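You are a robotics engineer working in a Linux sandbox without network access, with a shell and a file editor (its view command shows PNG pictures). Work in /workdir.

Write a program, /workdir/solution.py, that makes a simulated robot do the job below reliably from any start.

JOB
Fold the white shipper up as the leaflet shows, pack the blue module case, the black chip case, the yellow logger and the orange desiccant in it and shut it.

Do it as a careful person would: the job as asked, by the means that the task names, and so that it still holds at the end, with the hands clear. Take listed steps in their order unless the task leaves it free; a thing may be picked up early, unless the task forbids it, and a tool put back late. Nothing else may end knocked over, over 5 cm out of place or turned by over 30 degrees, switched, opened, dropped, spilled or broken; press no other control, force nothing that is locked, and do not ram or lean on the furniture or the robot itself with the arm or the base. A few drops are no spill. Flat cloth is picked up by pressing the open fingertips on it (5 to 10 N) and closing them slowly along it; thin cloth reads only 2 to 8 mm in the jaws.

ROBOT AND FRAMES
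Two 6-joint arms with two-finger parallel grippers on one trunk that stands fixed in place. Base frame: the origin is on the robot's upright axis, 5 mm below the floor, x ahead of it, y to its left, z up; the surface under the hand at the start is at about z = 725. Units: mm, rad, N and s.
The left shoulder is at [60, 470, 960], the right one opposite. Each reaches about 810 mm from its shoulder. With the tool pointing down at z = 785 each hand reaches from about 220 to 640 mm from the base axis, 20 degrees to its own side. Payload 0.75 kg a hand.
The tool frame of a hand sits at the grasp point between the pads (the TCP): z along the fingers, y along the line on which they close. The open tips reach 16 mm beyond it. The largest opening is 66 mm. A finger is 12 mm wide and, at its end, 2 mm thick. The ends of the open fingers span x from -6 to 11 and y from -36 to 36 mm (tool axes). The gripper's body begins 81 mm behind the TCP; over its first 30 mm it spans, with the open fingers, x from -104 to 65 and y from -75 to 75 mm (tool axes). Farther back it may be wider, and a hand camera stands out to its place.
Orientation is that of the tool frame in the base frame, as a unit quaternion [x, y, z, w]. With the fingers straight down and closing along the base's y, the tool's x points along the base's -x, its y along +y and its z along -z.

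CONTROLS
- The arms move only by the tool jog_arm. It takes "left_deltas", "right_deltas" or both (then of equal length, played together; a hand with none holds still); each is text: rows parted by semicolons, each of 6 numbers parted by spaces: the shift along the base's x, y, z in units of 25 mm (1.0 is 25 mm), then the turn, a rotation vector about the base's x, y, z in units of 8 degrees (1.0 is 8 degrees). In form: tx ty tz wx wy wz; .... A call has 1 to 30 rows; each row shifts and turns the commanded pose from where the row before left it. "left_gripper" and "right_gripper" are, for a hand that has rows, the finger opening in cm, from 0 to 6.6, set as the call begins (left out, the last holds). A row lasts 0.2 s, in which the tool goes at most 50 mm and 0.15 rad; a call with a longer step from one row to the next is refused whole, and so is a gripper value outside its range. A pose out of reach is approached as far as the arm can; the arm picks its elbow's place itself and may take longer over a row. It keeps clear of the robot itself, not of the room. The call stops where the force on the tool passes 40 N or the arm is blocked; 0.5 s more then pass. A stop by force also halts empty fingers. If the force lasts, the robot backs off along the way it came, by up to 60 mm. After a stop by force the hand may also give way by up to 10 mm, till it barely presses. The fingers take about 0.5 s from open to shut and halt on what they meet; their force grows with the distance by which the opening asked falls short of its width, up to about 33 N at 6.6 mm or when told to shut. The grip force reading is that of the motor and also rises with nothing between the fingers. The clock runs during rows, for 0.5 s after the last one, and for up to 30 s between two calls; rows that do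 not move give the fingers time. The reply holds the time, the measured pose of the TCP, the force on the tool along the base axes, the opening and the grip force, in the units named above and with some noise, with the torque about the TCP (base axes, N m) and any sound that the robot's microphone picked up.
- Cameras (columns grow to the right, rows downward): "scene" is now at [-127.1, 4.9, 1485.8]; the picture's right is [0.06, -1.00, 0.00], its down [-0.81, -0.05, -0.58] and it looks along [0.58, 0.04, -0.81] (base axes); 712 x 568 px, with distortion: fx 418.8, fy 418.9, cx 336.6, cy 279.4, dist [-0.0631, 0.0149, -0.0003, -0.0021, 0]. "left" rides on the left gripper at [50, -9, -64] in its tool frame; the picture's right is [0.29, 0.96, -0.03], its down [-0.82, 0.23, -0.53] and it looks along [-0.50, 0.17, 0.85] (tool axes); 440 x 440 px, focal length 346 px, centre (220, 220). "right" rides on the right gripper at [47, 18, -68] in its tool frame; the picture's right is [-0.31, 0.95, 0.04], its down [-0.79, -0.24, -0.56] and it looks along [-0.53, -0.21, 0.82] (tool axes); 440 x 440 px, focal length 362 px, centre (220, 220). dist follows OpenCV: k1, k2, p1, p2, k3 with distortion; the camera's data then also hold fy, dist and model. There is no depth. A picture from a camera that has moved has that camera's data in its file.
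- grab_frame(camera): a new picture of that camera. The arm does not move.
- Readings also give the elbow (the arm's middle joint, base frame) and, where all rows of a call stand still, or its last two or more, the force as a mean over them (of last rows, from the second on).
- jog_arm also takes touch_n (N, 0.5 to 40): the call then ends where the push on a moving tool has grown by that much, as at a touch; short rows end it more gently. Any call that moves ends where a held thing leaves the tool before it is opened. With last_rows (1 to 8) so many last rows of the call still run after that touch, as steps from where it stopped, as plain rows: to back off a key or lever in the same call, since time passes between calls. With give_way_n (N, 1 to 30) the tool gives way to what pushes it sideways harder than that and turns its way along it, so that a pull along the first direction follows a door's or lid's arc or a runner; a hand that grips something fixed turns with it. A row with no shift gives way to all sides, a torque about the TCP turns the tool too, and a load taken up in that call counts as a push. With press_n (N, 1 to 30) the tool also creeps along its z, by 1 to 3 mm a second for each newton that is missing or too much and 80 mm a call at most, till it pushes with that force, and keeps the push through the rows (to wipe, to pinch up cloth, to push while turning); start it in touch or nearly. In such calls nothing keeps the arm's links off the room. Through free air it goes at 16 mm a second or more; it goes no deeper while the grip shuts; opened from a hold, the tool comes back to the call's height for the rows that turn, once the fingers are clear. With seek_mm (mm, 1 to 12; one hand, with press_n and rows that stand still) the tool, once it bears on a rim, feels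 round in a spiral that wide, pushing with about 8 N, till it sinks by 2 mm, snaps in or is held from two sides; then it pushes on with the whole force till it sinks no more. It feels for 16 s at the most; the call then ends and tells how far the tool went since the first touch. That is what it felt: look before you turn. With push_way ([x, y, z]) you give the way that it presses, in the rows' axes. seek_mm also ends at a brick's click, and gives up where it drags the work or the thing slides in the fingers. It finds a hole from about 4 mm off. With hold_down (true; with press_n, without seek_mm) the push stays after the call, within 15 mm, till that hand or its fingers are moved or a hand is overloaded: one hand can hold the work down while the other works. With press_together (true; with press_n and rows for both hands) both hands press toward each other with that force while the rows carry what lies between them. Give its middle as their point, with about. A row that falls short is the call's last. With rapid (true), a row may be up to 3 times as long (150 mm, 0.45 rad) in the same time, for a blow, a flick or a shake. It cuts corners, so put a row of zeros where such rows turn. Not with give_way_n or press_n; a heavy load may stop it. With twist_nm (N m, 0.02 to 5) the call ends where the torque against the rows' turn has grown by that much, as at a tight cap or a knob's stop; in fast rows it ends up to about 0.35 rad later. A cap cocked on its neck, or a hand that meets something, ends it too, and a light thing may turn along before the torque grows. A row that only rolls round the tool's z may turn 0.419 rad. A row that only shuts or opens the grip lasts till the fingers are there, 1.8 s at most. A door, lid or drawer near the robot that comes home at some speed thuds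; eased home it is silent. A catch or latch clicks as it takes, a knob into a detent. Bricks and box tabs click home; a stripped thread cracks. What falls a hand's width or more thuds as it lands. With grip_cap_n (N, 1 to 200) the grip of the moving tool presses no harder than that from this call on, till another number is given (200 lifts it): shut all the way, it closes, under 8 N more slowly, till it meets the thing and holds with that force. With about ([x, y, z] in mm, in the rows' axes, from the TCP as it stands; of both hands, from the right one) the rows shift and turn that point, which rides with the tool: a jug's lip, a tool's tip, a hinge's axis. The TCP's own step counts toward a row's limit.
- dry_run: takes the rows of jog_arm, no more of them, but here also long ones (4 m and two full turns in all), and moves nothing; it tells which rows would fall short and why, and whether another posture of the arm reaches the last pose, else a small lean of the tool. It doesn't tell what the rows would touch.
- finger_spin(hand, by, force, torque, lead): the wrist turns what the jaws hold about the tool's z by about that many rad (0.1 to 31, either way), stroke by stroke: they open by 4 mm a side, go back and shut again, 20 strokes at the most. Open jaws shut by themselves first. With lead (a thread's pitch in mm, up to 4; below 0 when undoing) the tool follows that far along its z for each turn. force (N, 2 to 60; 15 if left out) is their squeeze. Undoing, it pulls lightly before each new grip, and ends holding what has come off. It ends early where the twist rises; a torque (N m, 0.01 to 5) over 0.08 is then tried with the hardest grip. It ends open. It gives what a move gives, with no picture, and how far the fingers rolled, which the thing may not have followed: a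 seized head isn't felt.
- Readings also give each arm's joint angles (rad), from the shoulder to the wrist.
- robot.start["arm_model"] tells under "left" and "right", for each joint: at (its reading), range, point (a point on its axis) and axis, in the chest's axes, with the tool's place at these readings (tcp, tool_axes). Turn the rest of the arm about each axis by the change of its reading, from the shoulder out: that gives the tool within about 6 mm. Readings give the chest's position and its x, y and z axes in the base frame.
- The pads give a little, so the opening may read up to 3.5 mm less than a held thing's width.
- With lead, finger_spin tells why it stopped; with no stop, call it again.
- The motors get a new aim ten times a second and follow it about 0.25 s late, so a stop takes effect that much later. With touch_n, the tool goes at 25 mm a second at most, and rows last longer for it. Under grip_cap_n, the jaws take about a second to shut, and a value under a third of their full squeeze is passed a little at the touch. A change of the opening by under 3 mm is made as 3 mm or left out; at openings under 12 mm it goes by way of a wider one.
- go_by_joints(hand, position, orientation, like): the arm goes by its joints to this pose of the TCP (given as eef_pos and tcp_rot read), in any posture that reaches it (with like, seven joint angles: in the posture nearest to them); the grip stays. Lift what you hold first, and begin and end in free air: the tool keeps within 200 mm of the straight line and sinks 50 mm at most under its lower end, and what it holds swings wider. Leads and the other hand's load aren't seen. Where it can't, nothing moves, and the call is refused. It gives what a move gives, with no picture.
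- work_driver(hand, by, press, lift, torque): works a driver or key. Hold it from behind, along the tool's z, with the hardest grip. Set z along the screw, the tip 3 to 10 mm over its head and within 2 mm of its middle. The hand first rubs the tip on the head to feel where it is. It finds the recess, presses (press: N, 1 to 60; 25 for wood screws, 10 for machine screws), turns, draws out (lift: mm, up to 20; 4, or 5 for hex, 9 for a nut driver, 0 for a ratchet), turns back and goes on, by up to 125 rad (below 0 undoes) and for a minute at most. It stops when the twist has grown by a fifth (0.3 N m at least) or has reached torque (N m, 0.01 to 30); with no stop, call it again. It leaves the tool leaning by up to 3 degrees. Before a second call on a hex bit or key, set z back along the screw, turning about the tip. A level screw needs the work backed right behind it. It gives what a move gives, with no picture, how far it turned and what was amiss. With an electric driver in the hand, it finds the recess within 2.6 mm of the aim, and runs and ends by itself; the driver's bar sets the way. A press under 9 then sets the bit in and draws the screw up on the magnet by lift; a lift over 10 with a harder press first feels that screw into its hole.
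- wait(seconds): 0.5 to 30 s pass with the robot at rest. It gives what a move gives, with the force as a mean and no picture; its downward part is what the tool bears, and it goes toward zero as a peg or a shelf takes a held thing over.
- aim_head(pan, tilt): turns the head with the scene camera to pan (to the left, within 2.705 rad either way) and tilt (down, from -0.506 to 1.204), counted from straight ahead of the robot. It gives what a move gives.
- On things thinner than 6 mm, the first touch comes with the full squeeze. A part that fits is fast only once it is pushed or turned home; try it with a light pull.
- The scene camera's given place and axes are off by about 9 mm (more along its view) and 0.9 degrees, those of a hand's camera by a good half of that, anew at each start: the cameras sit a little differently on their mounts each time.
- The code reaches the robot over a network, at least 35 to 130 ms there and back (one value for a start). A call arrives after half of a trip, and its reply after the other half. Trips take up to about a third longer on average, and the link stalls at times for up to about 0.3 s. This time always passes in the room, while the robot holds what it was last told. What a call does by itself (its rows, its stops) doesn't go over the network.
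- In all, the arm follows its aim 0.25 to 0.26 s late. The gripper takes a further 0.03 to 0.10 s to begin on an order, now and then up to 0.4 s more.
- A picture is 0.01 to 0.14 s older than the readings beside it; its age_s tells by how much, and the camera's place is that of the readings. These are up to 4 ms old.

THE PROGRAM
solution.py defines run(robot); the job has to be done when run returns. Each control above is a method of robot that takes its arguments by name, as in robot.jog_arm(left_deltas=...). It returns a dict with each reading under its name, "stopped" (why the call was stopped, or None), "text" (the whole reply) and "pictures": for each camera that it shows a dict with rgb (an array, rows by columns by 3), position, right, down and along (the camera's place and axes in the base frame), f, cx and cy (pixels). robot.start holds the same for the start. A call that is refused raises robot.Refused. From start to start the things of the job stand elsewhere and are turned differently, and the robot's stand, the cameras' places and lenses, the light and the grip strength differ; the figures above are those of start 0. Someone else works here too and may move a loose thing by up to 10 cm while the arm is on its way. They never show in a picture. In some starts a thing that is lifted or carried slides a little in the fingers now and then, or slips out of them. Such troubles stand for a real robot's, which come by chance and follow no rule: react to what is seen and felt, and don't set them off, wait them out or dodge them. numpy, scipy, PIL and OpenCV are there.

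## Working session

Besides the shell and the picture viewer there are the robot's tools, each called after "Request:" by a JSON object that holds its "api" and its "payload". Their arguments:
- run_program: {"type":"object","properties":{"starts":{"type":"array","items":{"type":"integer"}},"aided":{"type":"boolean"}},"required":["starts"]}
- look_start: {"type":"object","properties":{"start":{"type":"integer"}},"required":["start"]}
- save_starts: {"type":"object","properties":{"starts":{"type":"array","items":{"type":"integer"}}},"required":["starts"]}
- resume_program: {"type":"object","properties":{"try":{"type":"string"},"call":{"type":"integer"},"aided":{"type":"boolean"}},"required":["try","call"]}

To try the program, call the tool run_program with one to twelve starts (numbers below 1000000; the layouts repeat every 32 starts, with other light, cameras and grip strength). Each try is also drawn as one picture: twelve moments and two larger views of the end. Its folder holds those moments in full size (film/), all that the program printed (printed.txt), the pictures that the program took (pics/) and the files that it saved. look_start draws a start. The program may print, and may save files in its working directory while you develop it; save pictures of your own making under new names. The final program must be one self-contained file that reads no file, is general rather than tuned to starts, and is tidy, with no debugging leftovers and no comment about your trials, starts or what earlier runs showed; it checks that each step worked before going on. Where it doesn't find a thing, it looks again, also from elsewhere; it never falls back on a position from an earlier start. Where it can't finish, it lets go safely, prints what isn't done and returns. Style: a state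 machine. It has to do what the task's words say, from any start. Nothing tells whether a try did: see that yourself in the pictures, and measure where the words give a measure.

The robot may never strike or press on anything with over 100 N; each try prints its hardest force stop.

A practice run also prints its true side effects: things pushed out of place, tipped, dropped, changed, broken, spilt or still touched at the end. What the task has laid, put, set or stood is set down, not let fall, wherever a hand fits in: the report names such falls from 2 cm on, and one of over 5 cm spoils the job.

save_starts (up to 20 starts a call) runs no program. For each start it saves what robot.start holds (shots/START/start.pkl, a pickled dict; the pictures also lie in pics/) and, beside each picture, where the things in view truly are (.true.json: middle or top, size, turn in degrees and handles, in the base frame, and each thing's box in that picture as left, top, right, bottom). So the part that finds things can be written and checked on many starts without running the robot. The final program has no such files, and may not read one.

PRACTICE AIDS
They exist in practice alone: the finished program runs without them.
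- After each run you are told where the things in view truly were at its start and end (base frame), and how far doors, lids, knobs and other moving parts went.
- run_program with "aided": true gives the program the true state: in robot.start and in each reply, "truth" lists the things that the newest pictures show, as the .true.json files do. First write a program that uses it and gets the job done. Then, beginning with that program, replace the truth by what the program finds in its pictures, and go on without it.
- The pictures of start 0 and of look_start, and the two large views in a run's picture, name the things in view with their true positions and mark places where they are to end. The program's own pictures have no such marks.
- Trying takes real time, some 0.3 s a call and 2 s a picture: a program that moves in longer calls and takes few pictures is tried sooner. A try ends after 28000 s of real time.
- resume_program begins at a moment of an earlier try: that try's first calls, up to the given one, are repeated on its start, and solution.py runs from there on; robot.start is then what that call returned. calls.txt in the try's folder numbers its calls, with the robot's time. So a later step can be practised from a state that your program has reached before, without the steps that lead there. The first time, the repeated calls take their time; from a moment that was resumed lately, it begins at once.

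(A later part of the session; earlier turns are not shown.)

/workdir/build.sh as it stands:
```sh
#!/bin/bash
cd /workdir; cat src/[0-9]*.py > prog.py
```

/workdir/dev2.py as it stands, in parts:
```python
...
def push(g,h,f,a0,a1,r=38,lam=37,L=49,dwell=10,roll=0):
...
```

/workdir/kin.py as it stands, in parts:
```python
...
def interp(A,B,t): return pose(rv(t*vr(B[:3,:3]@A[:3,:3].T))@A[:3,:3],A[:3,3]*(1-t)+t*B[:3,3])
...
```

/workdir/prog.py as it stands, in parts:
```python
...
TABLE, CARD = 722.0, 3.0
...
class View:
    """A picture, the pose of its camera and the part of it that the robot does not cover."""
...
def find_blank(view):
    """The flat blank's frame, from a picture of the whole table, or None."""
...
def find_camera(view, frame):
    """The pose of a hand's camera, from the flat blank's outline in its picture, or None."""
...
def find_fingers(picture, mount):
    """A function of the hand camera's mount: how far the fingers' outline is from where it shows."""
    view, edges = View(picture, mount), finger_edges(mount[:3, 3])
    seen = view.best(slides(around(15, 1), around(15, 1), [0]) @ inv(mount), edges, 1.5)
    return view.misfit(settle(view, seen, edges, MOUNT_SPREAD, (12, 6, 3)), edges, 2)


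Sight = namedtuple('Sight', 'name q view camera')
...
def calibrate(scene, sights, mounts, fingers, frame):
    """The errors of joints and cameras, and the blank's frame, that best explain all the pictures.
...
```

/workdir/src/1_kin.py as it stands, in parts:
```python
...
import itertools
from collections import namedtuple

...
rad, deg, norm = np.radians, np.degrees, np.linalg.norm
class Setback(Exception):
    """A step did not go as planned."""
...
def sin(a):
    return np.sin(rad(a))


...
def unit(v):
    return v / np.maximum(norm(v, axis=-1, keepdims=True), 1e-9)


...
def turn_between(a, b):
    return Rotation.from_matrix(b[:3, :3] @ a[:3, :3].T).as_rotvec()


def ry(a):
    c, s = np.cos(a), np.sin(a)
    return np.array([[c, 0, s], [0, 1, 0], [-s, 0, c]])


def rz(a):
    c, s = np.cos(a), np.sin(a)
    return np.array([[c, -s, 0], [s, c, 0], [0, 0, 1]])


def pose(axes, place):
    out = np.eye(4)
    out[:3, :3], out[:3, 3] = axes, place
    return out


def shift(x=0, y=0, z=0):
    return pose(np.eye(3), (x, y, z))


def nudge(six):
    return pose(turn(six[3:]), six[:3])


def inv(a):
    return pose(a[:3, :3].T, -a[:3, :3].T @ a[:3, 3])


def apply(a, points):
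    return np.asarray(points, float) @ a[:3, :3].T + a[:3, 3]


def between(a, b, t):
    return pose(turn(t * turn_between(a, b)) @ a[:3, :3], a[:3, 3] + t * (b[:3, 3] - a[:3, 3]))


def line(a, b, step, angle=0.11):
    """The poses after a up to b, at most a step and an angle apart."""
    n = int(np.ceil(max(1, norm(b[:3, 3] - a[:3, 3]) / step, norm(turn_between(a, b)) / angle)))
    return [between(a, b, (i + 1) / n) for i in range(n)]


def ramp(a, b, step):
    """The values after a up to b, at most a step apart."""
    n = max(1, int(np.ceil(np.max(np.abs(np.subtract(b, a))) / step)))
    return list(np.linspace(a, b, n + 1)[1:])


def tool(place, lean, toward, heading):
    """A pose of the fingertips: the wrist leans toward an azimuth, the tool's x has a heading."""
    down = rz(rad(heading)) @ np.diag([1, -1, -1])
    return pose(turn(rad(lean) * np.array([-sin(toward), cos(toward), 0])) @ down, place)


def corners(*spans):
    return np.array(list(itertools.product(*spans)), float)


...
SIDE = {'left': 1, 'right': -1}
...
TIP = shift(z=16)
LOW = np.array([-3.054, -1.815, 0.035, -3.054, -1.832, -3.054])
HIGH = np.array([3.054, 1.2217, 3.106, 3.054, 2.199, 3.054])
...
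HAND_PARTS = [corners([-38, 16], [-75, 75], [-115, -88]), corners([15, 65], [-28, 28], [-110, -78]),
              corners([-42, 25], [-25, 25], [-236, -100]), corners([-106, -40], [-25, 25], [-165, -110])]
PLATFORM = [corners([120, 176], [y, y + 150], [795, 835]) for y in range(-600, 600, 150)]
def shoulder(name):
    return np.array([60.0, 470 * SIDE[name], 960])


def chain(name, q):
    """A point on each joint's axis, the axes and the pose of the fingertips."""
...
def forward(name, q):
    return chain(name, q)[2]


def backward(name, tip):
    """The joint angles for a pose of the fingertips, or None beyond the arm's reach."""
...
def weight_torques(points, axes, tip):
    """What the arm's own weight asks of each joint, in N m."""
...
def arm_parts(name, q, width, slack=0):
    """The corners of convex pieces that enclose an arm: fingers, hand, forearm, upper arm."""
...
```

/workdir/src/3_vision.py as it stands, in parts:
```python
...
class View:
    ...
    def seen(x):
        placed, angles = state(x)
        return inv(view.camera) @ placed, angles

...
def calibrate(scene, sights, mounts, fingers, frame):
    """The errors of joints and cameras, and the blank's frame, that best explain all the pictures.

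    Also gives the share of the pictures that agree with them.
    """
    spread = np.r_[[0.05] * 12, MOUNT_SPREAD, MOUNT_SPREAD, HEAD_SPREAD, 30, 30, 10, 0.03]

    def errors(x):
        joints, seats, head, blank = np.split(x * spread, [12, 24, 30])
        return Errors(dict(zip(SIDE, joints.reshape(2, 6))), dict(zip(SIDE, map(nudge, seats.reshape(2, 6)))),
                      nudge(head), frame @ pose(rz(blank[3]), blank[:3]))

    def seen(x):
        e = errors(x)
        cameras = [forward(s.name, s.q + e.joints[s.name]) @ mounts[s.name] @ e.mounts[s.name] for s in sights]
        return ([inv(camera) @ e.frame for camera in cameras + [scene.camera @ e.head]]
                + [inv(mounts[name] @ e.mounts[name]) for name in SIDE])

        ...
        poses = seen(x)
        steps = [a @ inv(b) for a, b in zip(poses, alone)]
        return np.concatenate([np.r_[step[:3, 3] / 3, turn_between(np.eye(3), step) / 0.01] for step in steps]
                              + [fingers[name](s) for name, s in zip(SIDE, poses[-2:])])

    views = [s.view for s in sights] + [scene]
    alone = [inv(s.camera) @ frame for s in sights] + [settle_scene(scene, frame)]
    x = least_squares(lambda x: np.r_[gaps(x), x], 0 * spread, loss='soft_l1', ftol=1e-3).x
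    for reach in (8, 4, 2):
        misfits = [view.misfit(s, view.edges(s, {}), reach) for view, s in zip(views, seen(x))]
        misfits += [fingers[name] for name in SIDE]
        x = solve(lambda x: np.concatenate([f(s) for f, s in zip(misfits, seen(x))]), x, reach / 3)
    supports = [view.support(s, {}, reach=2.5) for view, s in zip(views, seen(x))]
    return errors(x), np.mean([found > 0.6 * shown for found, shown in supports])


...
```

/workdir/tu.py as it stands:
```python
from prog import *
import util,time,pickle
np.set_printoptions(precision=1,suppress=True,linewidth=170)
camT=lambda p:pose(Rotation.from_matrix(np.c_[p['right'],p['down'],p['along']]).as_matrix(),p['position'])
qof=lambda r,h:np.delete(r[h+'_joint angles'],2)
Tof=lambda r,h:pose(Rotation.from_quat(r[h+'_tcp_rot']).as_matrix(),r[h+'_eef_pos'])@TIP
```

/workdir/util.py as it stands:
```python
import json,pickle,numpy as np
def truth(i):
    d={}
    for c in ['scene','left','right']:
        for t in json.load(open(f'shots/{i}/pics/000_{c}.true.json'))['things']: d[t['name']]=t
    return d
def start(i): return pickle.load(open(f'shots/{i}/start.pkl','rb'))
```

```bash
cd /workdir && cat > src/4_motion.py <<'E'

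# ---------------------------------------------------------------- moving

SAG = np.array([0, 2.5, 3, 0, 20, 0]) * 1e-3
PLAY = np.array([3.5, 16, 4, 4, 4, 4]) * 1e-3
STIFFNESS = np.array([100, 265, 227, 30, 70, 10.4])
OPEN, FULL_GRIP = 66, 200
Move = namedtuple('Move', 'arm path grip push', defaults=(None, None))


def camera_pose(picture):
    axes = Rotation.from_matrix(np.c_[picture['right'], picture['down'], picture['along']])
    return pose(axes.as_matrix(), picture['position'])


def lowest(tip):
    return apply(tip, np.vstack([corners([0, 9], [-34, 34], [0])] + HAND_PARTS))[:, 2].min()


class Arm:
    """An arm that is told true poses of its fingertips, and makes up for offsets, sag and friction."""

    def __init__(self, rig, name, reply):
        self.rig, self.name = rig, name
        self.offsets, self.seat, self.drift = np.zeros(6), np.eye(4), np.zeros(6)
        self.read(reply)
        self.restart()
        self.mount = inv(self.reading @ TIP) @ camera_pose(reply['pictures'][name])

    def read(self, reply):
        get = lambda key: reply[f'{self.name}_{key}']
        self.q, self.width = np.delete(get('joint angles'), 2), get('gripper_width')
        self.reading = pose(Rotation.from_quat(get('tcp_rot')).as_matrix(), get('eef_pos'))

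    def restart(self):
        self.command, self.target, self.push = self.reading, self.q, np.zeros(3)

    @property
    def tip(self):
        return forward(self.name, self.q + self.offsets)

    @property
    def aim(self):
        return forward(self.name, self.target + self.offsets)

    def joints(self, tip):
        q = backward(self.name, tip)
        if q is None or np.any(np.abs((q - self.offsets).clip(LOW, HIGH) + self.offsets - q) > 0.02):
            raise Setback(f'the {self.name} hand does not reach that far')
        return q - self.offsets

    def ease(self, *tips):
        """How well the arm takes these poses: 1 with room to spare, below 0 not at all."""
        margins = [1]
        for tip in tips:
            q = backward(self.name, tip)
            if q is None:
                return -9
            q = q - self.offsets
            hand = np.vstack([apply(t, np.vstack(HAND_PARTS)) for t in (tip, forward(self.name, q))])
            margins += [(q[2] - 0.5) / 0.35, (q[4] - 0.1) / 0.2, *(HIGH - q) / 0.12, *(q - LOW) / 0.12,
                        np.maximum(hand[:, 0] - 197, hand[:, 2] - 900).min() / 10]
        return min(margins)

    def rows(self, path, push):
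        """The rows of jog_arm for a path along which the push grows or fades to the one given."""
        joints = np.array([self.target] + [self.joints(tip) for tip in path])
        pushes = np.linspace(self.push, self.push if push is None else push, len(joints))
        rows = []
        for k, (q, force) in enumerate(zip(joints, pushes)):
            before = max(k - 1, 0)
            for change in (joints[before + 1:before + 4] - joints[before])[::-1]:
                self.drift = np.where(np.abs(change) > 0.002, np.sign(change), self.drift)
            points, axes, tip = chain(self.name, q)
            lead = (PLAY * self.drift - SAG * weight_torques(points, axes, tip)
                    + np.cross(axes, tip[:3, 3] - points) @ force / 1000 / STIFFNESS)
            asked = (q + lead).clip(LOW + 0.004, HIGH - 0.004)
            command = forward(self.name, np.maximum(asked, [-9, -9, 0.35, -9, 0.05, -9])) @ inv(TIP)
            rows.append(np.r_[(command[:3, 3] - self.command[:3, 3]) / 25,
                              deg(turn_between(self.command, command)) / 8])
            self.command = command
        self.target, self.push = joints[-1], pushes[-1]
        return [' '.join(f'{value:.5f}' for value in row) for row in rows]

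    def through(self, *tips, step=25):
        return sum((line(a, b, step) for a, b in zip((self.aim,) + tips, tips)), [])

    def swing(self, goal):
        """A path by the joints, raised where it would sink below the line between its ends."""
        start, end = self.target + self.offsets, self.joints(goal) + self.offsets
        floors = lowest(self.aim), lowest(goal)

        def at(t):
            tip = forward(self.name, start + t * (end - start))
            return shift(z=max(0, np.interp(t, (0, 1), floors) - lowest(tip))) @ tip

        times = np.linspace(0, 1, 31)
        tips = [at(t) for t in times]
        rows = np.cumsum([0] + [max(norm(b[:3, 3] - a[:3, 3]) / 36, norm(turn_between(a, b)) / 0.115, 0.01)
                                for a, b in zip(tips, tips[1:])])
        return [at(t) for t in np.interp(ramp(0, max(rows[-1] - 0.4, 0), 1), rows, times)] + [goal]

    def play(self, path, grip=None, push=None, cap=None):
        self.rig.play(Move(self, path, grip, push), cap=cap)

    def go(self, *tips, step=25, **how):
        self.play(self.through(*tips, step=step), **how)

    def travel(self, goal, **how):
        self.play(self.swing(goal), **how)

    def land(self, goal, **how):
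        """Goes straight to a pose, and gently over the last centimetre."""
        near = between(goal, self.aim, min(1, 10 / max(norm(goal[:3, 3] - self.aim[:3, 3]), 1)))
        self.play(self.through(near, step=15) + line(near, goal, 3), **how)

    def stay(self, rows=1, **how):
        self.play([self.aim] * rows, **how)

    def rise(self, height, **how):
        if self.push.any():
            self.stay(push=np.zeros(3))
        self.go(shift(z=height) @ self.aim, **how)

    def view(self):
        picture = self.rig.picture(self.name)
        return View(picture, self.tip @ self.mount @ self.seat,
                    arm_parts(self.name, self.q + self.offsets, self.width, 1)[:2])


class Rig:
    """Both arms and the scene camera."""

    def __init__(self, robot):
        self.robot, self.head, self.clicks = robot, np.eye(4), 0
        self.arms = {name: Arm(self, name, robot.start) for name in SIDE}

    def call(self, control, **arguments):
        try:
            reply = getattr(self.robot, control)(**arguments)
        except self.robot.Refused as refusal:
            raise Setback(str(refusal)) from refusal
        for arm in self.arms.values():
            arm.read(reply)
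        lines = reply['text'].splitlines()
        self.clicks += sum(text.count('click') for text in lines if text.startswith('heard'))
        trouble = reply['stopped'] or next((text for text in lines if 'out of reach' in text), None)
        if trouble:
            raise Setback(trouble)

    def play(self, *moves, cap=None):
        """Plays one move for each hand given, together."""
        changes = [norm(move.push - move.arm.push) for move in moves if move.push is not None]
        count = max([len(move.path) for move in moves] + [int(change / 6) + 1 for change in changes])
        rows = {move.arm.name: move.arm.rows(move.path + move.path[-1:] * (count - len(move.path)), move.push)
                for move in moves}
        settings = {f'{move.arm.name}_gripper': float(np.clip(move.grip, 0, OPEN)) / 10
                    for move in moves if move.grip is not None}
        if cap:
            settings['grip_cap_n'] = cap
        for first in range(0, count + 1, 30):
            self.call('jog_arm', **settings,
                      **{f'{name}_deltas': '; '.join(text[first:first + 30]) for name, text in rows.items()})

    def wait(self, seconds):
        self.call('wait', seconds=seconds)

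    def picture(self, camera):
        return self.robot.grab_frame(camera=camera)['pictures'][camera]

    def scene(self):
        picture = self.picture('scene')
        parts = [part for arm in self.arms.values()
                 for part in arm_parts(arm.name, arm.q + arm.offsets, arm.width, 5)]
        return View(picture, camera_pose(picture) @ self.head, parts + PLATFORM)

    def rest(self, *arms, place=(350, 340, 880)):
        """Takes hands to their own sides."""
        self.play(*[Move(arm, arm.swing(tool(np.multiply(place, [1, SIDE[arm.name], 1]), 0, 0, 150 * SIDE[arm.name])),
                         OPEN) for arm in arms or self.arms.values()], cap=FULL_GRIP)

    def park(self, *arms):
        self.rest(*arms, place=(330, 520, 990))

    def let_go(self):
        """After a setback: loosens the grips, lifts the hands clear and parks them."""
        for arm in self.arms.values():
            arm.restart()
        for arm in sorted(self.arms.values(), key=lambda arm: -lowest(arm.tip)):
            steps = [lambda: arm.stay(grip=arm.width + 14 * (arm.width > 1)),
                     lambda: arm.rise(max(0, TABLE + 130 - lowest(arm.tip)), step=12),
                     lambda: self.call('go_by_joints', hand=arm.name, position=list(arm.reading[:3, 3]),
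                                       orientation=list(Rotation.from_matrix(arm.reading[:3, :3]).as_quat()),
                                       like=list(np.insert(backward(arm.name, arm.reading @ TIP), 2, 0)))]
            for step in steps:
                command = arm.reading
                with suppress(Setback):
                    step()
                arm.restart()
            arm.command = command
        self.park()

E
sed -i 's/^from collections import namedtuple/from collections import namedtuple\nfrom contextlib import suppress/' src/1_kin.py
cat > src/5_job.py <<'E'

# ---------------------------------------------------------------- the job

def viewpoints(arm, frame, count):
    """Poses from which a hand's camera sees the blank, with the wrist set as variously as may be."""
    chance, options = np.random.default_rng(0), []
    for _ in range(1500):
        target = apply(frame, chance.uniform([-60, -100, 0], [60, 220, 0]))
        way = target - shoulder(arm.name)
        swing, lean, roll, distance = chance.uniform([-0.9, -0.3, -2.0, 230], [0.9, 0.8, 2.0, 360])
        axes = rz(np.arctan2(way[1], way[0]) + swing) @ ry(np.pi - lean) @ rz(roll)
        sight = axes @ arm.mount[:3, :3] @ unit(np.array([0, -0.2, 1]))
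        tip = pose(axes, target - distance * sight - axes @ arm.mount[:3, 3])
        hand = apply(tip, np.vstack(HAND_PARTS))
        if (sight[2] < -0.6 and lowest(tip) > TABLE + 80 and 200 < hand[:, 0].min() and hand[:, 0].max() < 620
                and arm.ease(tip) == 1):
            options.append(arm.joints(tip))
    if len(options) < count:
        raise Setback('the hands cannot look at the blank')
    chosen = options[:1]
    while len(chosen) < count:
        chosen.append(max(options, key=lambda q: norm(np.array(chosen) - q, axis=1).min()))
    return [forward(arm.name, q) for q in sorted(chosen, key=lambda q: q[3] + q[5])]


class Job:
    def __init__(self, robot):
        self.rig = Rig(robot)

    def survey(self):
        """Finds the blank, and learns from its outline where the hands and the cameras truly are."""
        rig, sights, fingers = self.rig, [], {}
        rig.call('aim_head', pan=0, tilt=0.93)
        rig.park()
        scene = rig.scene()
        frame = find_blank(scene)
        if frame is None:
            raise Setback('the blank is not in view')
        for name, arm in rig.arms.items():
            pictures = []
            for tip in viewpoints(arm, frame, 10):
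                arm.play(arm.swing(tip) + [tip])
                pictures.append(rig.picture(name))
                view = View(pictures[-1], camera_pose(pictures[-1]), arm_parts(name, arm.q, OPEN, 5)[:2])
                sights.append(Sight(name, backward(name, view.camera @ inv(arm.mount)), view, find_camera(view, frame)))
            rig.park(arm)
            fingers[name] = find_fingers({**pictures[0], 'rgb': np.mean([p['rgb'] for p in pictures], 0)}, arm.mount)
        sights = [sight for sight in sights if sight.camera is not None]
        errors, agreeing = calibrate(scene, sights, {name: arm.mount for name, arm in rig.arms.items()}, fingers, frame)
        if len(sights) * agreeing < 15:
            raise Setback('the pictures of the blank do not agree')
        for name, arm in rig.arms.items():
            arm.offsets, arm.seat = errors.joints[name], errors.mounts[name]
        rig.head = errors.head
        self.frame = errors.frame
E
./build.sh; cat > solution.py <<'E'
import sys; sys.path.insert(0,'/workdir')
import prog,pickle,traceback
from prog import *
def run(robot):
    out=open('out.txt','w');D={'f':[],'touch':[],'truth':robot.start.get('truth')}
    c0,f0=prog.calibrate,prog.find_fingers
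    def c(sc,S,M,F,B):
        r=c0(sc,S,M,F,B);D.update(sc=sc,S=S,M=M,B=B,e=r[0]);print(len(S),r[1],file=out);return r
    def f(p,m): D['f'].append((p,m));return f0(p,m)
    prog.calibrate,prog.find_fingers=c,f
    try:
        j=Job(robot);j.survey();B=j.frame;Mi=np.diag([1,np.sign(np.linalg.det(B)),1,1])
        for h,a in j.rig.arms.items():
            s=SIDE[h]*Mi[1,1];y=220 if s>0 else -60
            for p,l,t,hd in (([0,y],0,0,180),([40,y-60*s],40,90*s,90*s)):
                T=lambda z:B@tool([*p,z],l,t,hd)@Mi
                if a.ease(T(0),T(80))<0: continue
                a.travel(T(80),grip=0);a.land(T(3+9*sin(l)+2));o=[]
                for P in (8,18):
                    a.stay(3,push=np.array([0,0,-P]));D['touch'].append((h,a.q,P));o.append(apply(inv(B)@a.tip,corners([-1,9],[0],[0]))[:,2].min().round(1))
                print(h,l,*o,file=out);a.rise(80)
            j.rig.park(a);print(deg(a.offsets).round(1),file=out)
        print(B[:3,3].round(1),file=out)
    except Exception: print(traceback.format_exc()[-600:],file=out)
    pickle.dump(D,open('cal.pkl','wb'));out.close()
E
```

```text
(no output)
```

Request:
{"api": "run_program", "payload": {"starts": [0,10,18,19,22,28], "aided": true}}

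```text
start 0: the program ran to its end; ended at 158 s after 74 calls; force stops 0; side effects: none; picture: runs/060_start0/film.png
truly, at the start (base frame, mm): white shipper middle [369.0, -32.0, 726.0], turned 9.0 degrees; blue module case middle [428.0, -376.0, 733.0], turned 161.0 degrees; white shipper inside top [369.0, -30.0, 728.0], turned 9.0 degrees; black chip case middle [675.0, 209.0, 734.0], turned -13.0 degrees; yellow logger middle [284.0, -324.0, 734.0], turned -10.0 degrees; orange desiccant middle [325.0, 382.0, 735.0], turned 145.0 degrees; white shipper inner wall middle [395.0, -197.0, 726.0], turned to -0.0 degrees (shut 90.0, open 0.0); white shipper wall top middle [391.0, -170.0, 726.0], turned to -0.0 degrees (shut 90.0, open 0.0); white shipper front wall middle [386.0, -142.0, 726.0], turned to -0.0 degrees (shut 90.0, open 0.0); white shipper right front ear middle [511.0, -124.0, 726.0], turned to -0.0 degrees (shut 90.0, open 0.0); white shipper left front ear middle [262.0, -163.0, 726.0], turned to -0.0 degrees (shut 90.0, open 0.0); white shipper back wall middle [352.0, 78.0, 726.0], turned to -0.0 degrees (shut 90.0, open 0.0); white shipper lid middle [335.0, 182.0, 726.0], turned to -0.0 degrees (shut 90.0, open 0.0); white shipper left lid wing middle [220.0, 167.0, 726.0], turned to 0.0 degrees (shut 90.0, open 0.0); white shipper left back ear middle [227.0, 57.0, 726.0], turned to 0.0 degrees (shut 90.0, open 0.0); white shipper right lid wing middle [449.0, 204.0, 726.0], turned to 0.0 degrees (shut 90.0, open 0.0)
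truly, at the end (base frame, mm): white shipper middle [369.0, -32.0, 726.0], turned 9.0 degrees; blue module case middle [428.0, -376.0, 733.0], turned 161.0 degrees; white shipper inside top [368.0, -31.0, 728.0], turned 9.0 degrees; black chip case middle [675.0, 209.0, 734.0], turned -13.0 degrees; yellow logger middle [284.0, -324.0, 734.0], turned -10.0 degrees; orange desiccant middle [325.0, 382.0, 735.0], turned 145.0 degrees; white shipper lid flap middle [319.0, 282.0, 726.0], turned to 0.0 degrees (shut 90.0, open 0.0); white shipper inner wall middle [394.0, -197.0, 726.0], turned to -0.0 degrees (shut 90.0, open 0.0); white shipper right lid wing middle [449.0, 203.0, 726.0], turned to 0.0 degrees (shut 90.0, open 0.0); white shipper lid middle [335.0, 182.0, 726.0], turned to -0.0 degrees (shut 90.0, open 0.0)
truly, parts that move: white shipper inner wall turns from 90 (shut) to 0 (open) degrees: -0 at the start, -0 to -0 on the way, -0 at the end; white shipper wall top turns from 90 (shut) to 0 (open) degrees: -0 at the start, -0 to -0 on the way, -0 at the end; white shipper front wall turns from 90 (shut) to 0 (open) degrees: -0 at the start, -0 to -0 on the way, 0 at the end; white shipper right front ear turns from 90 (shut) to 0 (open) degrees: -0 at the start, -0 to -0 on the way, 0 at the end; white shipper left front ear turns from 90 (shut) to 0 (open) degrees: -0 at the start, -0 to -0 on the way, 0 at the end; white shipper back wall turns from 90 (shut) to 0 (open) degrees: -0 at the start, -0 to -0 on the way, -0 at the end; white shipper lid turns from 90 (shut) to 0 (open) degrees: -0 at the start, -0 to -0 on the way, -0 at the end; white shipper left lid wing turns from 90 (shut) to 0 (open) degrees: 0 at the start, 0 to 0 on the way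, 0 at the end

start 10: the program ran to its end; ended at 161 s after 74 calls; force stops 0; side effects: none; picture: runs/060_start10/film.png
truly, at the start (base frame, mm): white shipper middle [477.0, 22.0, 716.0], turned 179.0 degrees; blue module case middle [531.0, 472.0, 723.0], turned 70.0 degrees; white shipper inside top [477.0, 20.0, 717.0], turned 179.0 degrees; black chip case middle [321.0, -405.0, 723.0], turned -74.0 degrees; yellow logger middle [259.0, -496.0, 723.0], turned -22.0 degrees; orange desiccant middle [506.0, 309.0, 724.0], turned 175.0 degrees; white shipper right front ear middle [353.0, 136.0, 716.0], turned to -0.0 degrees (shut 90.0, open 0.0); white shipper wall top middle [479.0, 161.0, 716.0], turned to -0.0 degrees (shut 90.0, open 0.0); white shipper front wall middle [479.0, 133.0, 716.0], turned to -0.0 degrees (shut 90.0, open 0.0); white shipper inner wall middle [480.0, 188.0, 716.0], turned to -0.0 degrees (shut 90.0, open 0.0); white shipper right side middle [351.0, 24.0, 716.0], turned to 0.0 degrees (shut 90.0, open 0.0); white shipper right lid wing middle [357.0, -197.0, 716.0], turned to 0.0 degrees (shut 90.0, open 0.0); white shipper lid middle [473.0, -196.0, 716.0], turned to 0.0 degrees (shut 90.0, open 0.0); white shipper right back ear middle [349.0, -87.0, 716.0], turned to 0.0 degrees (shut 90.0, open 0.0); white shipper left front ear middle [605.0, 132.0, 716.0], turned to -0.0 degrees (shut 90.0, open 0.0); white shipper lid flap middle [471.0, -297.0, 716.0], turned to 0.0 degrees (shut 90.0, open 0.0)
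truly, at the end (base frame, mm): white shipper middle [477.0, 22.0, 716.0], turned 179.0 degrees; blue module case middle [531.0, 472.0, 723.0], turned 70.0 degrees; white shipper inside top [477.0, 20.0, 717.0], turned 179.0 degrees; black chip case middle [321.0, -405.0, 723.0], turned -74.0 degrees; yellow logger middle [259.0, -496.0, 723.0], turned -22.0 degrees; orange desiccant middle [506.0, 309.0, 724.0], turned 175.0 degrees; white shipper lid flap middle [472.0, -297.0, 716.0], turned to 0.0 degrees (shut 90.0, open 0.0); white shipper right lid wing middle [357.0, -197.0, 716.0], turned to 0.0 degrees (shut 90.0, open 0.0)
truly, parts that move: white shipper right front ear turns from 90 (shut) to 0 (open) degrees: -0 at the start, -0 to -0 on the way, 0 at the end; white shipper wall top turns from 90 (shut) to 0 (open) degrees: -0 at the start, -0 to -0 on the way, -0 at the end; white shipper front wall turns from 90 (shut) to 0 (open) degrees: -0 at the start, -0 to -0 on the way, 0 at the end; white shipper inner wall turns from 90 (shut) to 0 (open) degrees: -0 at the start, -0 to -0 on the way, -0 at the end; white shipper right side turns from 90 (shut) to 0 (open) degrees: 0 at the start, 0 to 0 on the way, 0 at the end; white shipper right lid wing turns from 90 (shut) to 0 (open) degrees: 0 at the start, 0 to 0 on the way, 0 at the end; white shipper lid turns from 90 (shut) to 0 (open) degrees: 0 at the start, 0 to 0 on the way, 0 at the end; white shipper right back ear turns from 90 (shut) to 0 (open) degrees: 0 at the start, 0 to 0 on the way, 0 at the end

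start 18: the program ran to its end; ended at 161 s after 75 calls; force stops 0; side effects: none; picture: runs/060_start18/film.png
truly, at the start (base frame, mm): white shipper middle [418.0, -39.0, 729.0], turned 19.0 degrees; blue module case middle [283.0, -306.0, 737.0], turned -154.0 degrees; white shipper inside top [418.0, -37.0, 731.0], turned 19.0 degrees; black chip case middle [374.0, 347.0, 737.0], turned 28.0 degrees; yellow logger middle [580.0, -325.0, 737.0], turned 108.0 degrees; orange desiccant middle [272.0, 447.0, 738.0], turned -30.0 degrees; white shipper left front ear middle [335.0, -186.0, 729.0], turned to -0.0 degrees (shut 90.0, open 0.0); white shipper left side middle [299.0, -79.0, 729.0], turned to 0.0 degrees (shut 90.0, open 0.0); white shipper lid middle [349.0, 167.0, 729.0], turned to 0.0 degrees (shut 90.0, open 0.0); white shipper front wall middle [454.0, -145.0, 729.0], turned to -0.0 degrees (shut 90.0, open 0.0); white shipper left lid wing middle [238.0, 133.0, 729.0], turned to 0.0 degrees (shut 90.0, open 0.0); white shipper wall top middle [462.0, -171.0, 729.0], turned to -0.0 degrees (shut 90.0, open 0.0); white shipper inner wall middle [471.0, -197.0, 729.0], turned to -0.0 degrees (shut 90.0, open 0.0); white shipper back wall middle [383.0, 66.0, 729.0], turned to -0.0 degrees (shut 90.0, open 0.0); white shipper lid flap middle [317.0, 263.0, 729.0], turned to 0.0 degrees (shut 90.0, open 0.0); white shipper left back ear middle [264.0, 26.0, 729.0], turned to 0.0 degrees (shut 90.0, open 0.0)
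truly, at the end (base frame, mm): white shipper middle [417.0, -40.0, 729.0], turned 18.0 degrees; blue module case middle [283.0, -306.0, 737.0], turned -154.0 degrees; white shipper inside top [417.0, -39.0, 731.0], turned 18.0 degrees; black chip case middle [374.0, 347.0, 737.0], turned 28.0 degrees; yellow logger middle [580.0, -325.0, 737.0], turned 108.0 degrees; orange desiccant middle [272.0, 447.0, 738.0], turned -30.0 degrees; white shipper lid flap middle [317.0, 262.0, 729.0], turned to 0.0 degrees (shut 90.0, open 0.0); white shipper left front ear middle [333.0, -187.0, 729.0], turned to 0.0 degrees (shut 90.0, open 0.0); white shipper right lid wing middle [458.0, 206.0, 729.0], turned to 0.0 degrees (shut 90.0, open 0.0); white shipper inner wall middle [470.0, -198.0, 729.0], turned to 0.0 degrees (shut 90.0, open 0.0)
truly, parts that move: white shipper left front ear turns from 90 (shut) to 0 (open) degrees: -0 at the start, -0 to -0 on the way, 0 at the end; white shipper left side turns from 90 (shut) to 0 (open) degrees: 0 at the start, 0 to 0 on the way, 0 at the end; white shipper lid turns from 90 (shut) to 0 (open) degrees: 0 at the start, 0 to 0 on the way, 0 at the end; white shipper front wall turns from 90 (shut) to 0 (open) degrees: -0 at the start, -0 to -0 on the way, 0 at the end; white shipper left lid wing turns from 90 (shut) to 0 (open) degrees: 0 at the start, 0 to 0 on the way, 0 at the end; white shipper wall top turns from 90 (shut) to 0 (open) degrees: -0 at the start, -0 to -0 on the way, -0 at the end; white shipper inner wall turns from 90 (shut) to 0 (open) degrees: -0 at the start, -0 to -0 on the way, 0 at the end; white shipper back wall turns from 90 (shut) to 0 (open) degrees: -0 at the start, -0 to -0 on the way,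 0 at the end

start 19: the program ran to its end; ended at 139 s after 67 calls; force stops 0; side effects: none; picture: runs/060_start19/film.png
truly, at the start (base frame, mm): white shipper middle [402.0, -101.0, 724.0], turned 33.0 degrees; blue module case middle [503.0, 401.0, 731.0], turned 47.0 degrees; white shipper inside top [401.0, -100.0, 726.0], turned 33.0 degrees; black chip case middle [357.0, -420.0, 732.0], turned -60.0 degrees; yellow logger middle [524.0, -431.0, 731.0], turned -144.0 degrees; orange desiccant middle [459.0, 273.0, 731.0], turned 66.0 degrees; white shipper lid middle [282.0, 80.0, 724.0], turned to -0.0 degrees (shut 90.0, open 0.0); white shipper right lid wing middle [378.0, 147.0, 724.0], turned to 0.0 degrees (shut 90.0, open 0.0); white shipper left front ear middle [359.0, -264.0, 724.0], turned to -0.0 degrees (shut 90.0, open 0.0); white shipper back wall middle [341.0, -8.0, 724.0], turned to -0.0 degrees (shut 90.0, open 0.0); white shipper right back ear middle [446.0, 61.0, 724.0], turned to 0.0 degrees (shut 90.0, open 0.0); white shipper lid flap middle [227.0, 165.0, 724.0], turned to 0.0 degrees (shut 90.0, open 0.0); white shipper left side middle [297.0, -170.0, 724.0], turned to 0.0 degrees (shut 90.0, open 0.0); white shipper front wall middle [463.0, -194.0, 724.0], turned to -0.0 degrees (shut 90.0, open 0.0); white shipper wall top middle [479.0, -217.0, 724.0], turned to -0.0 degrees (shut 90.0, open 0.0); white shipper inner wall middle [494.0, -240.0, 724.0], turned to -0.0 degrees (shut 90.0, open 0.0)
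truly, at the end (base frame, mm): white shipper middle [402.0, -101.0, 724.0], turned 33.0 degrees; blue module case middle [503.0, 401.0, 731.0], turned 47.0 degrees; white shipper inside top [401.0, -99.0, 726.0], turned 33.0 degrees; black chip case middle [357.0, -420.0, 732.0], turned -60.0 degrees; yellow logger middle [524.0, -431.0, 731.0], turned -144.0 degrees; orange desiccant middle [459.0, 273.0, 731.0], turned 66.0 degrees; white shipper left front ear middle [358.0, -264.0, 724.0], turned to 0.0 degrees (shut 90.0, open 0.0); white shipper inner wall middle [493.0, -240.0, 724.0], turned to -0.0 degrees (shut 90.0, open 0.0); white shipper wall top middle [478.0, -217.0, 724.0], turned to -0.0 degrees (shut 90.0, open 0.0)
truly, parts that move: white shipper lid turns from 90 (shut) to 0 (open) degrees: -0 at the start, -0 to -0 on the way, 0 at the end; white shipper right lid wing turns from 90 (shut) to 0 (open) degrees: 0 at the start, 0 to 0 on the way, 0 at the end; white shipper left front ear turns from 90 (shut) to 0 (open) degrees: -0 at the start, -0 to -0 on the way, 0 at the end; white shipper back wall turns from 90 (shut) to 0 (open) degrees: -0 at the start, -0 to -0 on the way, -0 at the end; white shipper right back ear turns from 90 (shut) to 0 (open) degrees: 0 at the start, 0 to 0 on the way, 0 at the end; white shipper lid flap turns from 90 (shut) to 0 (open) degrees: 0 at the start, 0 to 0 on the way, 0 at the end; white shipper left side turns from 90 (shut) to 0 (open) degrees: 0 at the start, 0 to 0 on the way, 0 at the end; white shipper front wall turns from 90 (shut) to 0 (open) degrees: -0 at the start, -0 to -0 on the way, 0 at the end

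start 22: the program ran to its end; ended at 162 s after 74 calls; force stops 0; side effects: none; picture: runs/060_start22/film.png
truly, at the start (base frame, mm): white shipper middle [434.0, 6.0, 714.0], turned 1.0 degrees; blue module case middle [434.0, -275.0, 721.0], turned -175.0 degrees; white shipper inside top [434.0, 8.0, 715.0], turned 1.0 degrees; black chip case middle [538.0, 377.0, 721.0], turned 21.0 degrees; yellow logger middle [424.0, -370.0, 721.0], turned 70.0 degrees; orange desiccant middle [252.0, 133.0, 722.0], turned -121.0 degrees; white shipper back wall middle [433.0, 117.0, 714.0], turned to -0.0 degrees (shut 90.0, open 0.0); white shipper lid middle [431.0, 223.0, 714.0], turned to 0.0 degrees (shut 90.0, open 0.0); white shipper left back ear middle [307.0, 115.0, 714.0], turned to 0.0 degrees (shut 90.0, open 0.0); white shipper left lid wing middle [315.0, 225.0, 714.0], turned to 0.0 degrees (shut 90.0, open 0.0); white shipper lid flap middle [430.0, 325.0, 714.0], turned to 0.0 degrees (shut 90.0, open 0.0); white shipper left side middle [308.0, 4.0, 714.0], turned to 0.0 degrees (shut 90.0, open 0.0); white shipper right lid wing middle [547.0, 228.0, 714.0], turned to 0.0 degrees (shut 90.0, open 0.0); white shipper right back ear middle [559.0, 118.0, 714.0], turned to 0.0 degrees (shut 90.0, open 0.0); white shipper left front ear middle [309.0, -108.0, 714.0], turned to -0.0 degrees (shut 90.0, open 0.0); white shipper wall top middle [436.0, -133.0, 714.0], turned to -0.0 degrees (shut 90.0, open 0.0)
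truly, at the end (base frame, mm): white shipper middle [434.0, 6.0, 714.0], turned 1.0 degrees; blue module case middle [434.0, -275.0, 721.0], turned -175.0 degrees; white shipper inside top [434.0, 8.0, 715.0], turned 1.0 degrees; black chip case middle [538.0, 377.0, 721.0], turned 21.0 degrees; yellow logger middle [424.0, -370.0, 721.0], turned 70.0 degrees; orange desiccant middle [252.0, 133.0, 722.0], turned -121.0 degrees; white shipper lid flap middle [431.0, 325.0, 714.0], turned to 0.0 degrees (shut 90.0, open 0.0); white shipper left lid wing middle [316.0, 225.0, 714.0], turned to 0.0 degrees (shut 90.0, open 0.0); white shipper lid middle [432.0, 223.0, 714.0], turned to 0.0 degrees (shut 90.0, open 0.0)
truly, parts that move: white shipper back wall turns from 90 (shut) to 0 (open) degrees: -0 at the start, -0 to -0 on the way, -0 at the end; white shipper lid turns from 90 (shut) to 0 (open) degrees: 0 at the start, 0 to 0 on the way, 0 at the end; white shipper left back ear turns from 90 (shut) to 0 (open) degrees: 0 at the start, 0 to 0 on the way, 0 at the end; white shipper left lid wing turns from 90 (shut) to 0 (open) degrees: 0 at the start, 0 to 0 on the way, 0 at the end; white shipper lid flap turns from 90 (shut) to 0 (open) degrees: 0 at the start, 0 to 0 on the way, 0 at the end; white shipper left side turns from 90 (shut) to 0 (open) degrees: 0 at the start, 0 to 0 on the way, 0 at the end; white shipper right lid wing turns from 90 (shut) to 0 (open) degrees: 0 at the start, 0 to 0 on the way, 0 at the end; white shipper right back ear turns from 90 (shut) to 0 (open) degrees: 0 at the start, 0 to 0 on the way, 0 at the end

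start 28: the program ran to its end; ended at 124 s after 61 calls; force stops 0; side effects: none; picture: runs/060_start28/film.png
truly, at the start (base frame, mm): white shipper middle [392.0, -98.0, 719.0], turned 176.0 degrees; blue module case middle [408.0, -509.0, 725.0], turned 18.0 degrees; white shipper inside top [392.0, -100.0, 720.0], turned 176.0 degrees; black chip case middle [249.0, -550.0, 727.0], turned -149.0 degrees; yellow logger middle [555.0, 170.0, 727.0], turned 21.0 degrees; orange desiccant middle [337.0, 196.0, 727.0], turned 62.0 degrees; white shipper front wall middle [400.0, 13.0, 719.0], turned to -0.0 degrees (shut 90.0, open 0.0); white shipper wall top middle [401.0, 41.0, 719.0], turned to -0.0 degrees (shut 90.0, open 0.0); white shipper inner wall middle [403.0, 68.0, 719.0], turned to -0.0 degrees (shut 90.0, open 0.0); white shipper right front ear middle [274.0, 22.0, 719.0], turned to -0.0 degrees (shut 90.0, open 0.0); white shipper right side middle [267.0, -90.0, 719.0], turned to 0.0 degrees (shut 90.0, open 0.0); white shipper left front ear middle [525.0, 6.0, 719.0], turned to -0.0 degrees (shut 90.0, open 0.0); white shipper lid middle [379.0, -315.0, 719.0], turned to 0.0 degrees (shut 90.0, open 0.0); white shipper lid flap middle [372.0, -416.0, 719.0], turned to 0.0 degrees (shut 90.0, open 0.0); white shipper back wall middle [385.0, -209.0, 719.0], turned to -0.0 degrees (shut 90.0, open 0.0); white shipper left side middle [518.0, -106.0, 719.0], turned to 0.0 degrees (shut 90.0, open 0.0)
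truly, at the end (base frame, mm): white shipper middle [393.0, -98.0, 719.0], turned 176.0 degrees; blue module case middle [408.0, -509.0, 725.0], turned 18.0 degrees; white shipper inside top [393.0, -100.0, 721.0], turned 176.0 degrees; black chip case middle [249.0, -550.0, 727.0], turned -149.0 degrees; yellow logger middle [555.0, 170.0, 727.0], turned 21.0 degrees; orange desiccant middle [337.0, 196.0, 727.0], turned 62.0 degrees; white shipper lid flap middle [372.0, -416.0, 719.0], turned to 0.0 degrees (shut 90.0, open 0.0); white shipper lid middle [379.0, -315.0, 719.0], turned to 0.0 degrees (shut 90.0, open 0.0); white shipper right lid wing middle [263.0, -311.0, 719.0], turned to 0.0 degrees (shut 90.0, open 0.0); white shipper left lid wing middle [494.0, -326.0, 719.0], turned to 0.0 degrees (shut 90.0, open 0.0); white shipper back wall middle [386.0, -209.0, 719.0], turned to -0.0 degrees (shut 90.0, open 0.0); white shipper right back ear middle [260.0, -201.0, 719.0], turned to 0.0 degrees (shut 90.0, open 0.0)
truly, parts that move: white shipper front wall turns from 90 (shut) to 0 (open) degrees: -0 at the start, -0 to -0 on the way, 0 at the end; white shipper wall top turns from 90 (shut) to 0 (open) degrees: -0 at the start, -0 to -0 on the way, -0 at the end; white shipper inner wall turns from 90 (shut) to 0 (open) degrees: -0 at the start, -0 to -0 on the way, -0 at the end; white shipper right front ear turns from 90 (shut) to 0 (open) degrees: -0 at the start, -0 to -0 on the way, -0 at the end; white shipper right side turns from 90 (shut) to 0 (open) degrees: 0 at the start, 0 to 0 on the way, -0 at the end; white shipper left front ear turns from 90 (shut) to 0 (open) degrees: -0 at the start, -0 to -0 on the way, -0 at the end; white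 shipper lid turns from 90 (shut) to 0 (open) degrees: 0 at the start, 0 to 0 on the way, 0 at the end; white shipper lid flap turns from 90 (shut) to 0 (open) degrees: 0 at the start, 0 to 0 on the way, 0 at the end
```

```bash
cd /workdir; for d in runs/06[0-5]*; do echo $d $(cat $d/out.txt); done; head -8 runs/060*/calls.txt; tail -2 runs/060*/calls.txt
```

```text
runs/060_start0 20 1.0 left 0 5.4 2.4 left 40 5.5 2.7 [-1. -0.1 -0.2 2.6 0.3 1.9] right 0 4.2 3.0 right 40 2.4 2.4 [ 0.1 -0.2 0.2 -0.1 -0.9 -1.4] [370.3 -31.9 725.2]
runs/060_start10 19 1.0 left 0 4.7 3.3 left 40 4.3 3.2 [ 0.1 0. -0.1 0.9 -1. 0.9] right 0 6.4 1.8 right 40 2.1 1.5 [ 0. 0.2 -0.1 -0.7 0.4 2.4] [478.5 17.7 714.3]
runs/060_start18 19 1.0 left 0 5.4 3.3 left 40 4.7 3.3 [-0.7 -0.2 -0.1 4.1 -0.6 -1.4] right 0 3.9 2.9 right 40 2.1 1.3 [-0.2 0.3 -0.1 -1.7 1.9 -1.9] [416.4 -43.8 726.9]
runs/060_start19 17 1.0 left 0 4.8 3.7 [-0.8 -0.1 0.5 1.5 -1.5 0.8] right 0 2.9 2.4 right 40 2.5 2.6 [-0.4 -0. 0.2 1.2 -1.7 -1.4] [405.9 -99.5 721.7]
runs/060_start22 18 1.0 left 0 7.1 2.7 left 40 3.6 0.9 [ 0.4 0.8 -0.2 -1.7 0.6 1.6] right 0 3.2 3.1 right 40 3.2 2.2 [ 0.9 0.7 -0.1 -3.7 0.8 -0.6] [429.7 5.2 709. ]
runs/060_start28 17 1.0 [ 0.5 0. -0.1 1.2 -1.7 0.5] right 0 4.5 2.4 right 40 3.5 2.6 [-0.8 0.2 -0. -0.4 2.1 -1.5] [ 390.4 -104.5 717. ]
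==> runs/060_start0/calls.txt <==
1 1.1 s aim_head
2 4.5 s jog_arm
3 4.5 s grab_frame
4 10.9 s jog_arm
5 10.9 s grab_frame
6 13.4 s jog_arm
7 13.5 s grab_frame
8 16.6 s jog_arm

==> runs/060_start10/calls.txt <==
1 1.2 s aim_head
2 4.4 s jog_arm
3 4.5 s grab_frame
4 11.8 s jog_arm
5 11.9 s grab_frame
6 15.0 s jog_arm
7 15.1 s grab_frame
8 17.7 s jog_arm

==> runs/060_start18/calls.txt <==
1 1.2 s aim_head
2 4.6 s jog_arm
3 4.6 s grab_frame
4 12.2 s jog_arm
5 14.4 s jog_arm
6 14.5 s grab_frame
7 19.2 s jog_arm
8 19.2 s grab_frame

==> runs/060_start19/calls.txt <==
1 1.2 s aim_head
2 4.7 s jog_arm
3 4.8 s grab_frame
4 11.1 s jog_arm
5 11.2 s grab_frame
6 13.9 s jog_arm
7 13.9 s grab_frame
8 17.4 s jog_arm

==> runs/060_start22/calls.txt <==
1 1.1 s aim_head
2 4.6 s jog_arm
3 4.7 s grab_frame
4 10.6 s jog_arm
5 10.7 s grab_frame
6 13.5 s jog_arm
7 13.6 s grab_frame
8 16.6 s jog_arm

==> runs/060_start28/calls.txt <==
1 1.2 s aim_head
2 5.4 s jog_arm
3 5.5 s grab_frame
4 12.4 s jog_arm
5 12.5 s grab_frame
6 14.8 s jog_arm
7 14.8 s grab_frame
8 17.5 s jog_armtail: option used in invalid context -- 2
```

```bash
cd /workdir && cat > t5.py <<'E'
from tu import *
import inspect,prog,sys,glob
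from multiprocessing import Pool
Z=lambda n:[0]*n
FL=[0,.003,.003,.02,.02,.02]
V={'none':Z(20),'flex':FL+Z(14),'len':Z(6)+[2]*3+Z(11),'base':Z(9)+[3]*3+Z(8),'lash':Z(14)+[0,0,0,.01,.01,.01],'flex+lash':FL+Z(8)+[0,0,0,.01,.01,.01],'flex+len':FL+[2]*3+Z(11),'flex+len+lash':FL+[2]*3+Z(5)+[0,0,0,.01,.01,.01],'all':FL+[2]*3+[3]*3+[.005]*2+[0,0,0,.01,.01,.01]}
def fwd(h,q,y):
    y=y[:20] if h=='left' else y[20:]
    if y[1] or y[-1]: g=weight_torques(*chain(h,q));q=q+y[:6]*g+y[14:]*np.tanh(g/.03)
    P,A,T=chain(h,q);T=shift(*(y[6]*unit(P[2]-P[1])+y[7]*unit(P[3]-P[2])+y[8]*T[:3,2]+y[9:12]))@T
    return shift(*P[0])@nudge([0,0,0,y[12],y[13],0])@shift(*-P[0])@T if y[12] else T
def one(a):
    d,name=a;D=pickle.load(open(d+'/cal.pkl','rb'));G=dict(globals(),sg=V[name])
    src=inspect.getsource(prog.calibrate).replace("30, 30, 10, 0.03]","30, 30, 10, 0.03,sg,sg]").replace("forward(s.name, s.q + e.joints[s.name])","fwd(s.name, s.q + e.joints[s.name],(x*spread)[34:])").replace('(8, 4, 2)','(6,2)')
    src=src.replace("    supports =","    r=np.concatenate([f(s) for f, s in zip(misfits, seen(x))]);return errors(x),(x*spread)[34:],np.abs(r).mean()\n    supports =")
    exec(src,G);e,y,r=G['calibrate'](D['sc'],D['S'],D['M'],{h:find_fingers(*f) for h,f in zip(SIDE,D['f'])},D['B'])
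    t=[t for t in D['truth'] if t['name']=='white shipper'][0]
    return r,e.frame[:3,3]-t['centre']+[0,0,1.5],[apply(inv(e.frame)@fwd(h,q+e.joints[h],y),corners([-1,9],[0],[0]))[:,2].min() for h,q,P in D['touch'] if P>10],y.reshape(2,20)*np.r_[[1e3]*6,[1]*6,[1e3]*8]
if __name__=='__main__':
  with Pool(2) as p:
    for name in sys.argv[1:]:
        R=p.map(one,[(d,name) for d in sorted(glob.glob('runs/060_*'))]);z=np.concatenate([r[2] for r in R]);Y=np.vstack([r[3] for r in R])[:,np.array(V[name])>0];E=np.array([r[1] for r in R])
        print(name,[round(r[0],2) for r in R],'blank',E.mean(0),E.std(0),'touch',z.mean().round(1),z.std().round(1),'\n    par',Y.mean(0),Y.std(0),flush=True)
E
export OMP_NUM_THREADS=1 OPENBLAS_NUM_THREADS=1; time python3 t5.py none flex len base lash flex+lash flex+len flex+len+lash all
```

```text
none [np.float64(0.21), np.float64(0.27), np.float64(0.27), np.float64(0.21), np.float64(0.4), np.float64(0.17)] blank [-0.1 -2.5 -0.8] [2.7 2.9 1.3] touch 2.5 0.7 
    par [] []
flex [np.float64(0.17), np.float64(0.21), np.float64(0.27), np.float64(0.19), np.float64(0.31), np.float64(0.16)] blank [ 0.1 -2.6 -1.1] [1.8 2.7 1.9] touch 2.5 1.0 
    par [-0.1  0.1 -0.1 -1.   0.7] [0.6 1.2 3.  1.3 6.3]
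len [np.float64(0.19), np.float64(0.22), np.float64(0.26), np.float64(0.18), np.float64(0.33), np.float64(0.15)] blank [ 0.2 -2.  -1.2] [1.8 3.8 2.7] touch 2.5 0.8 
    par [-0.3  0.2  0.2] [0.7 1.5 1.2]
base [np.float64(0.2), np.float64(0.27), np.float64(0.26), np.float64(0.19), np.float64(0.34), np.float64(0.17)] blank [ 0.1 -2.  -0.3] [2.2 2.7 1.4] touch 2.6 0.8 
    par [0.  0.3 0.5] [0.7 2.  0.8]
lash [np.float64(0.19), np.float64(0.26), np.float64(0.26), np.float64(0.2), np.float64(0.36), np.float64(0.17)] blank [-0.3 -2.5 -0.9] [2.8 2.9 1.4] touch 2.6 0.8 
    par [ 0.2 -0.2  0.1] [0.6 0.5 0.8]
flex+lash [np.float64(0.17), np.float64(0.21), np.float64(0.24), np.float64(0.18), np.float64(0.3), np.float64(0.14)] blank [ 0.3 -3.2 -1. ] [1.8 2.9 1.7] touch 2.4 1.3 
    par [-0.1  0.1 -0.9  1.3 -2.5  0.  -0.5  0.2] [0.6 1.2 5.1 7.8 8.8 0.7 1.6 0.8]
flex+len [np.float64(0.17), np.float64(0.2), np.float64(0.25), np.float64(0.18), np.float64(0.29), np.float64(0.14)] blank [ 0.  -2.4 -1. ] [1.9 3.8 2.6] touch 2.6 0.8 
    par [-0.3  0.2  0.1 -0.3 -0.1 -0.3 -0.3 -0.1] [0.5 1.4 2.3 2.6 6.6 0.9 1.4 1. ]
flex+len+lash [np.float64(0.17), np.float64(0.19), np.float64(0.22), np.float64(0.16), np.float64(0.29), np.float64(0.14)] blank [ 0.2 -3.1 -1.1] [2.  3.2 2.8] touch 2.4 1.1 
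    par [-0.2  0.3  0.1  1.3 -3.5 -0.4 -0.1  0.1 -0.2 -0.4  0.1] [0.5 1.  4.5 7.2 6.7 0.8 1.5 1.4 0.7 1.4 0.5]
all [np.float64(0.15), np.float64(0.16), np.float64(0.18), np.float64(0.14), np.float64(0.14), np.float64(0.13)] blank [-0.9 -2.2  0.7] [2.6 2.6 0.5] touch 3.0 0.5 
    par [-0.1  0.1 -1.2 -1.4 -2.7 -0.6 -1.1 -0.7  0.1  0.3  0.4 -1.1 -0.8 -0.   0.1  0.1] [0.3 1.1 1.8 2.8 6.1 0.6 0.5 0.5 0.7 2.  0.4 2.5 6.4 0.4 0.7 0.6]
real	3m1.747s
user	5m52.097s
sys	0m0.385s
```

```bash
cd /workdir && python3 - <<'E'
s=open('t5.py').read()
s=s.replace("def fwd","V.update(tilt=Z(12)+[.005]*2+Z(6),tb=Z(9)+[3]*3+[.005]*2+Z(6),tbl=Z(6)+[1.5]*3+[3]*3+[.005]*2+Z(6),tbf=FL+Z(3)+[3]*3+[.005]*2+Z(6))\ndef fwd").replace("[round(r[0],2) for r in R]","*[round(r[0],2) for r in R]").replace(",flush=True)",",*([Y[:,-2:].ravel()] if name=='tb' else []),flush=True)")
open('t5.py','w').write(s)
E
export OMP_NUM_THREADS=1 OPENBLAS_NUM_THREADS=1; python3 t5.py tilt tb tbl tbf
```

```text
tilt 0.18 0.21 0.21 0.18 0.25 0.15 blank [-0.3 -2.6 -0.4] [2.9 3.1 0.7] touch 2.7 0.4 
    par [-1.7 -2.8] [1.5 8.1]
tb 0.18 0.2 0.21 0.16 0.16 0.15 blank [-0.1 -2.3 -0.1] [2.4 2.8 0.4] touch 2.7 0.4 
    par [ 0.   0.3  0.5 -2.  -2.1] [0.7 1.5 0.5 2.2 6.3] [ -2.5  -1.8   0.8   3.7  -0.5   1.5  -3.2  10.6  -4.3   1.7  -2.   -5.4  -2.3  -6.4  -1.2  -3.    2.6 -15.7  -6.4  -8.6  -2.5  -0.3  -2.1  -1.8]
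tbl 0.17 0.18 0.2 0.16 0.14 0.13 blank [-0.9 -2.1  0.3] [2.6 2.7 0.4] touch 2.9 0.4 
    par [-0.6 -0.7 -0.3  0.1  0.3  0.4 -1.5 -1.4] [0.5 0.3 0.5 0.7 1.9 0.5 2.1 6.4]
tbf 0.16 0.19 0.2 0.15 0.15 0.14 blank [-0.2 -1.9  0.2] [2.6 2.6 0.7] touch 2.7 0.4 
    par [ 0.   0.4 -0.2 -1.5 -0.7  0.1  0.3  0.4 -1.5 -2. ] [0.3 0.6 1.5 1.3 3.4 0.7 1.7 0.6 2.6 5.8]
```

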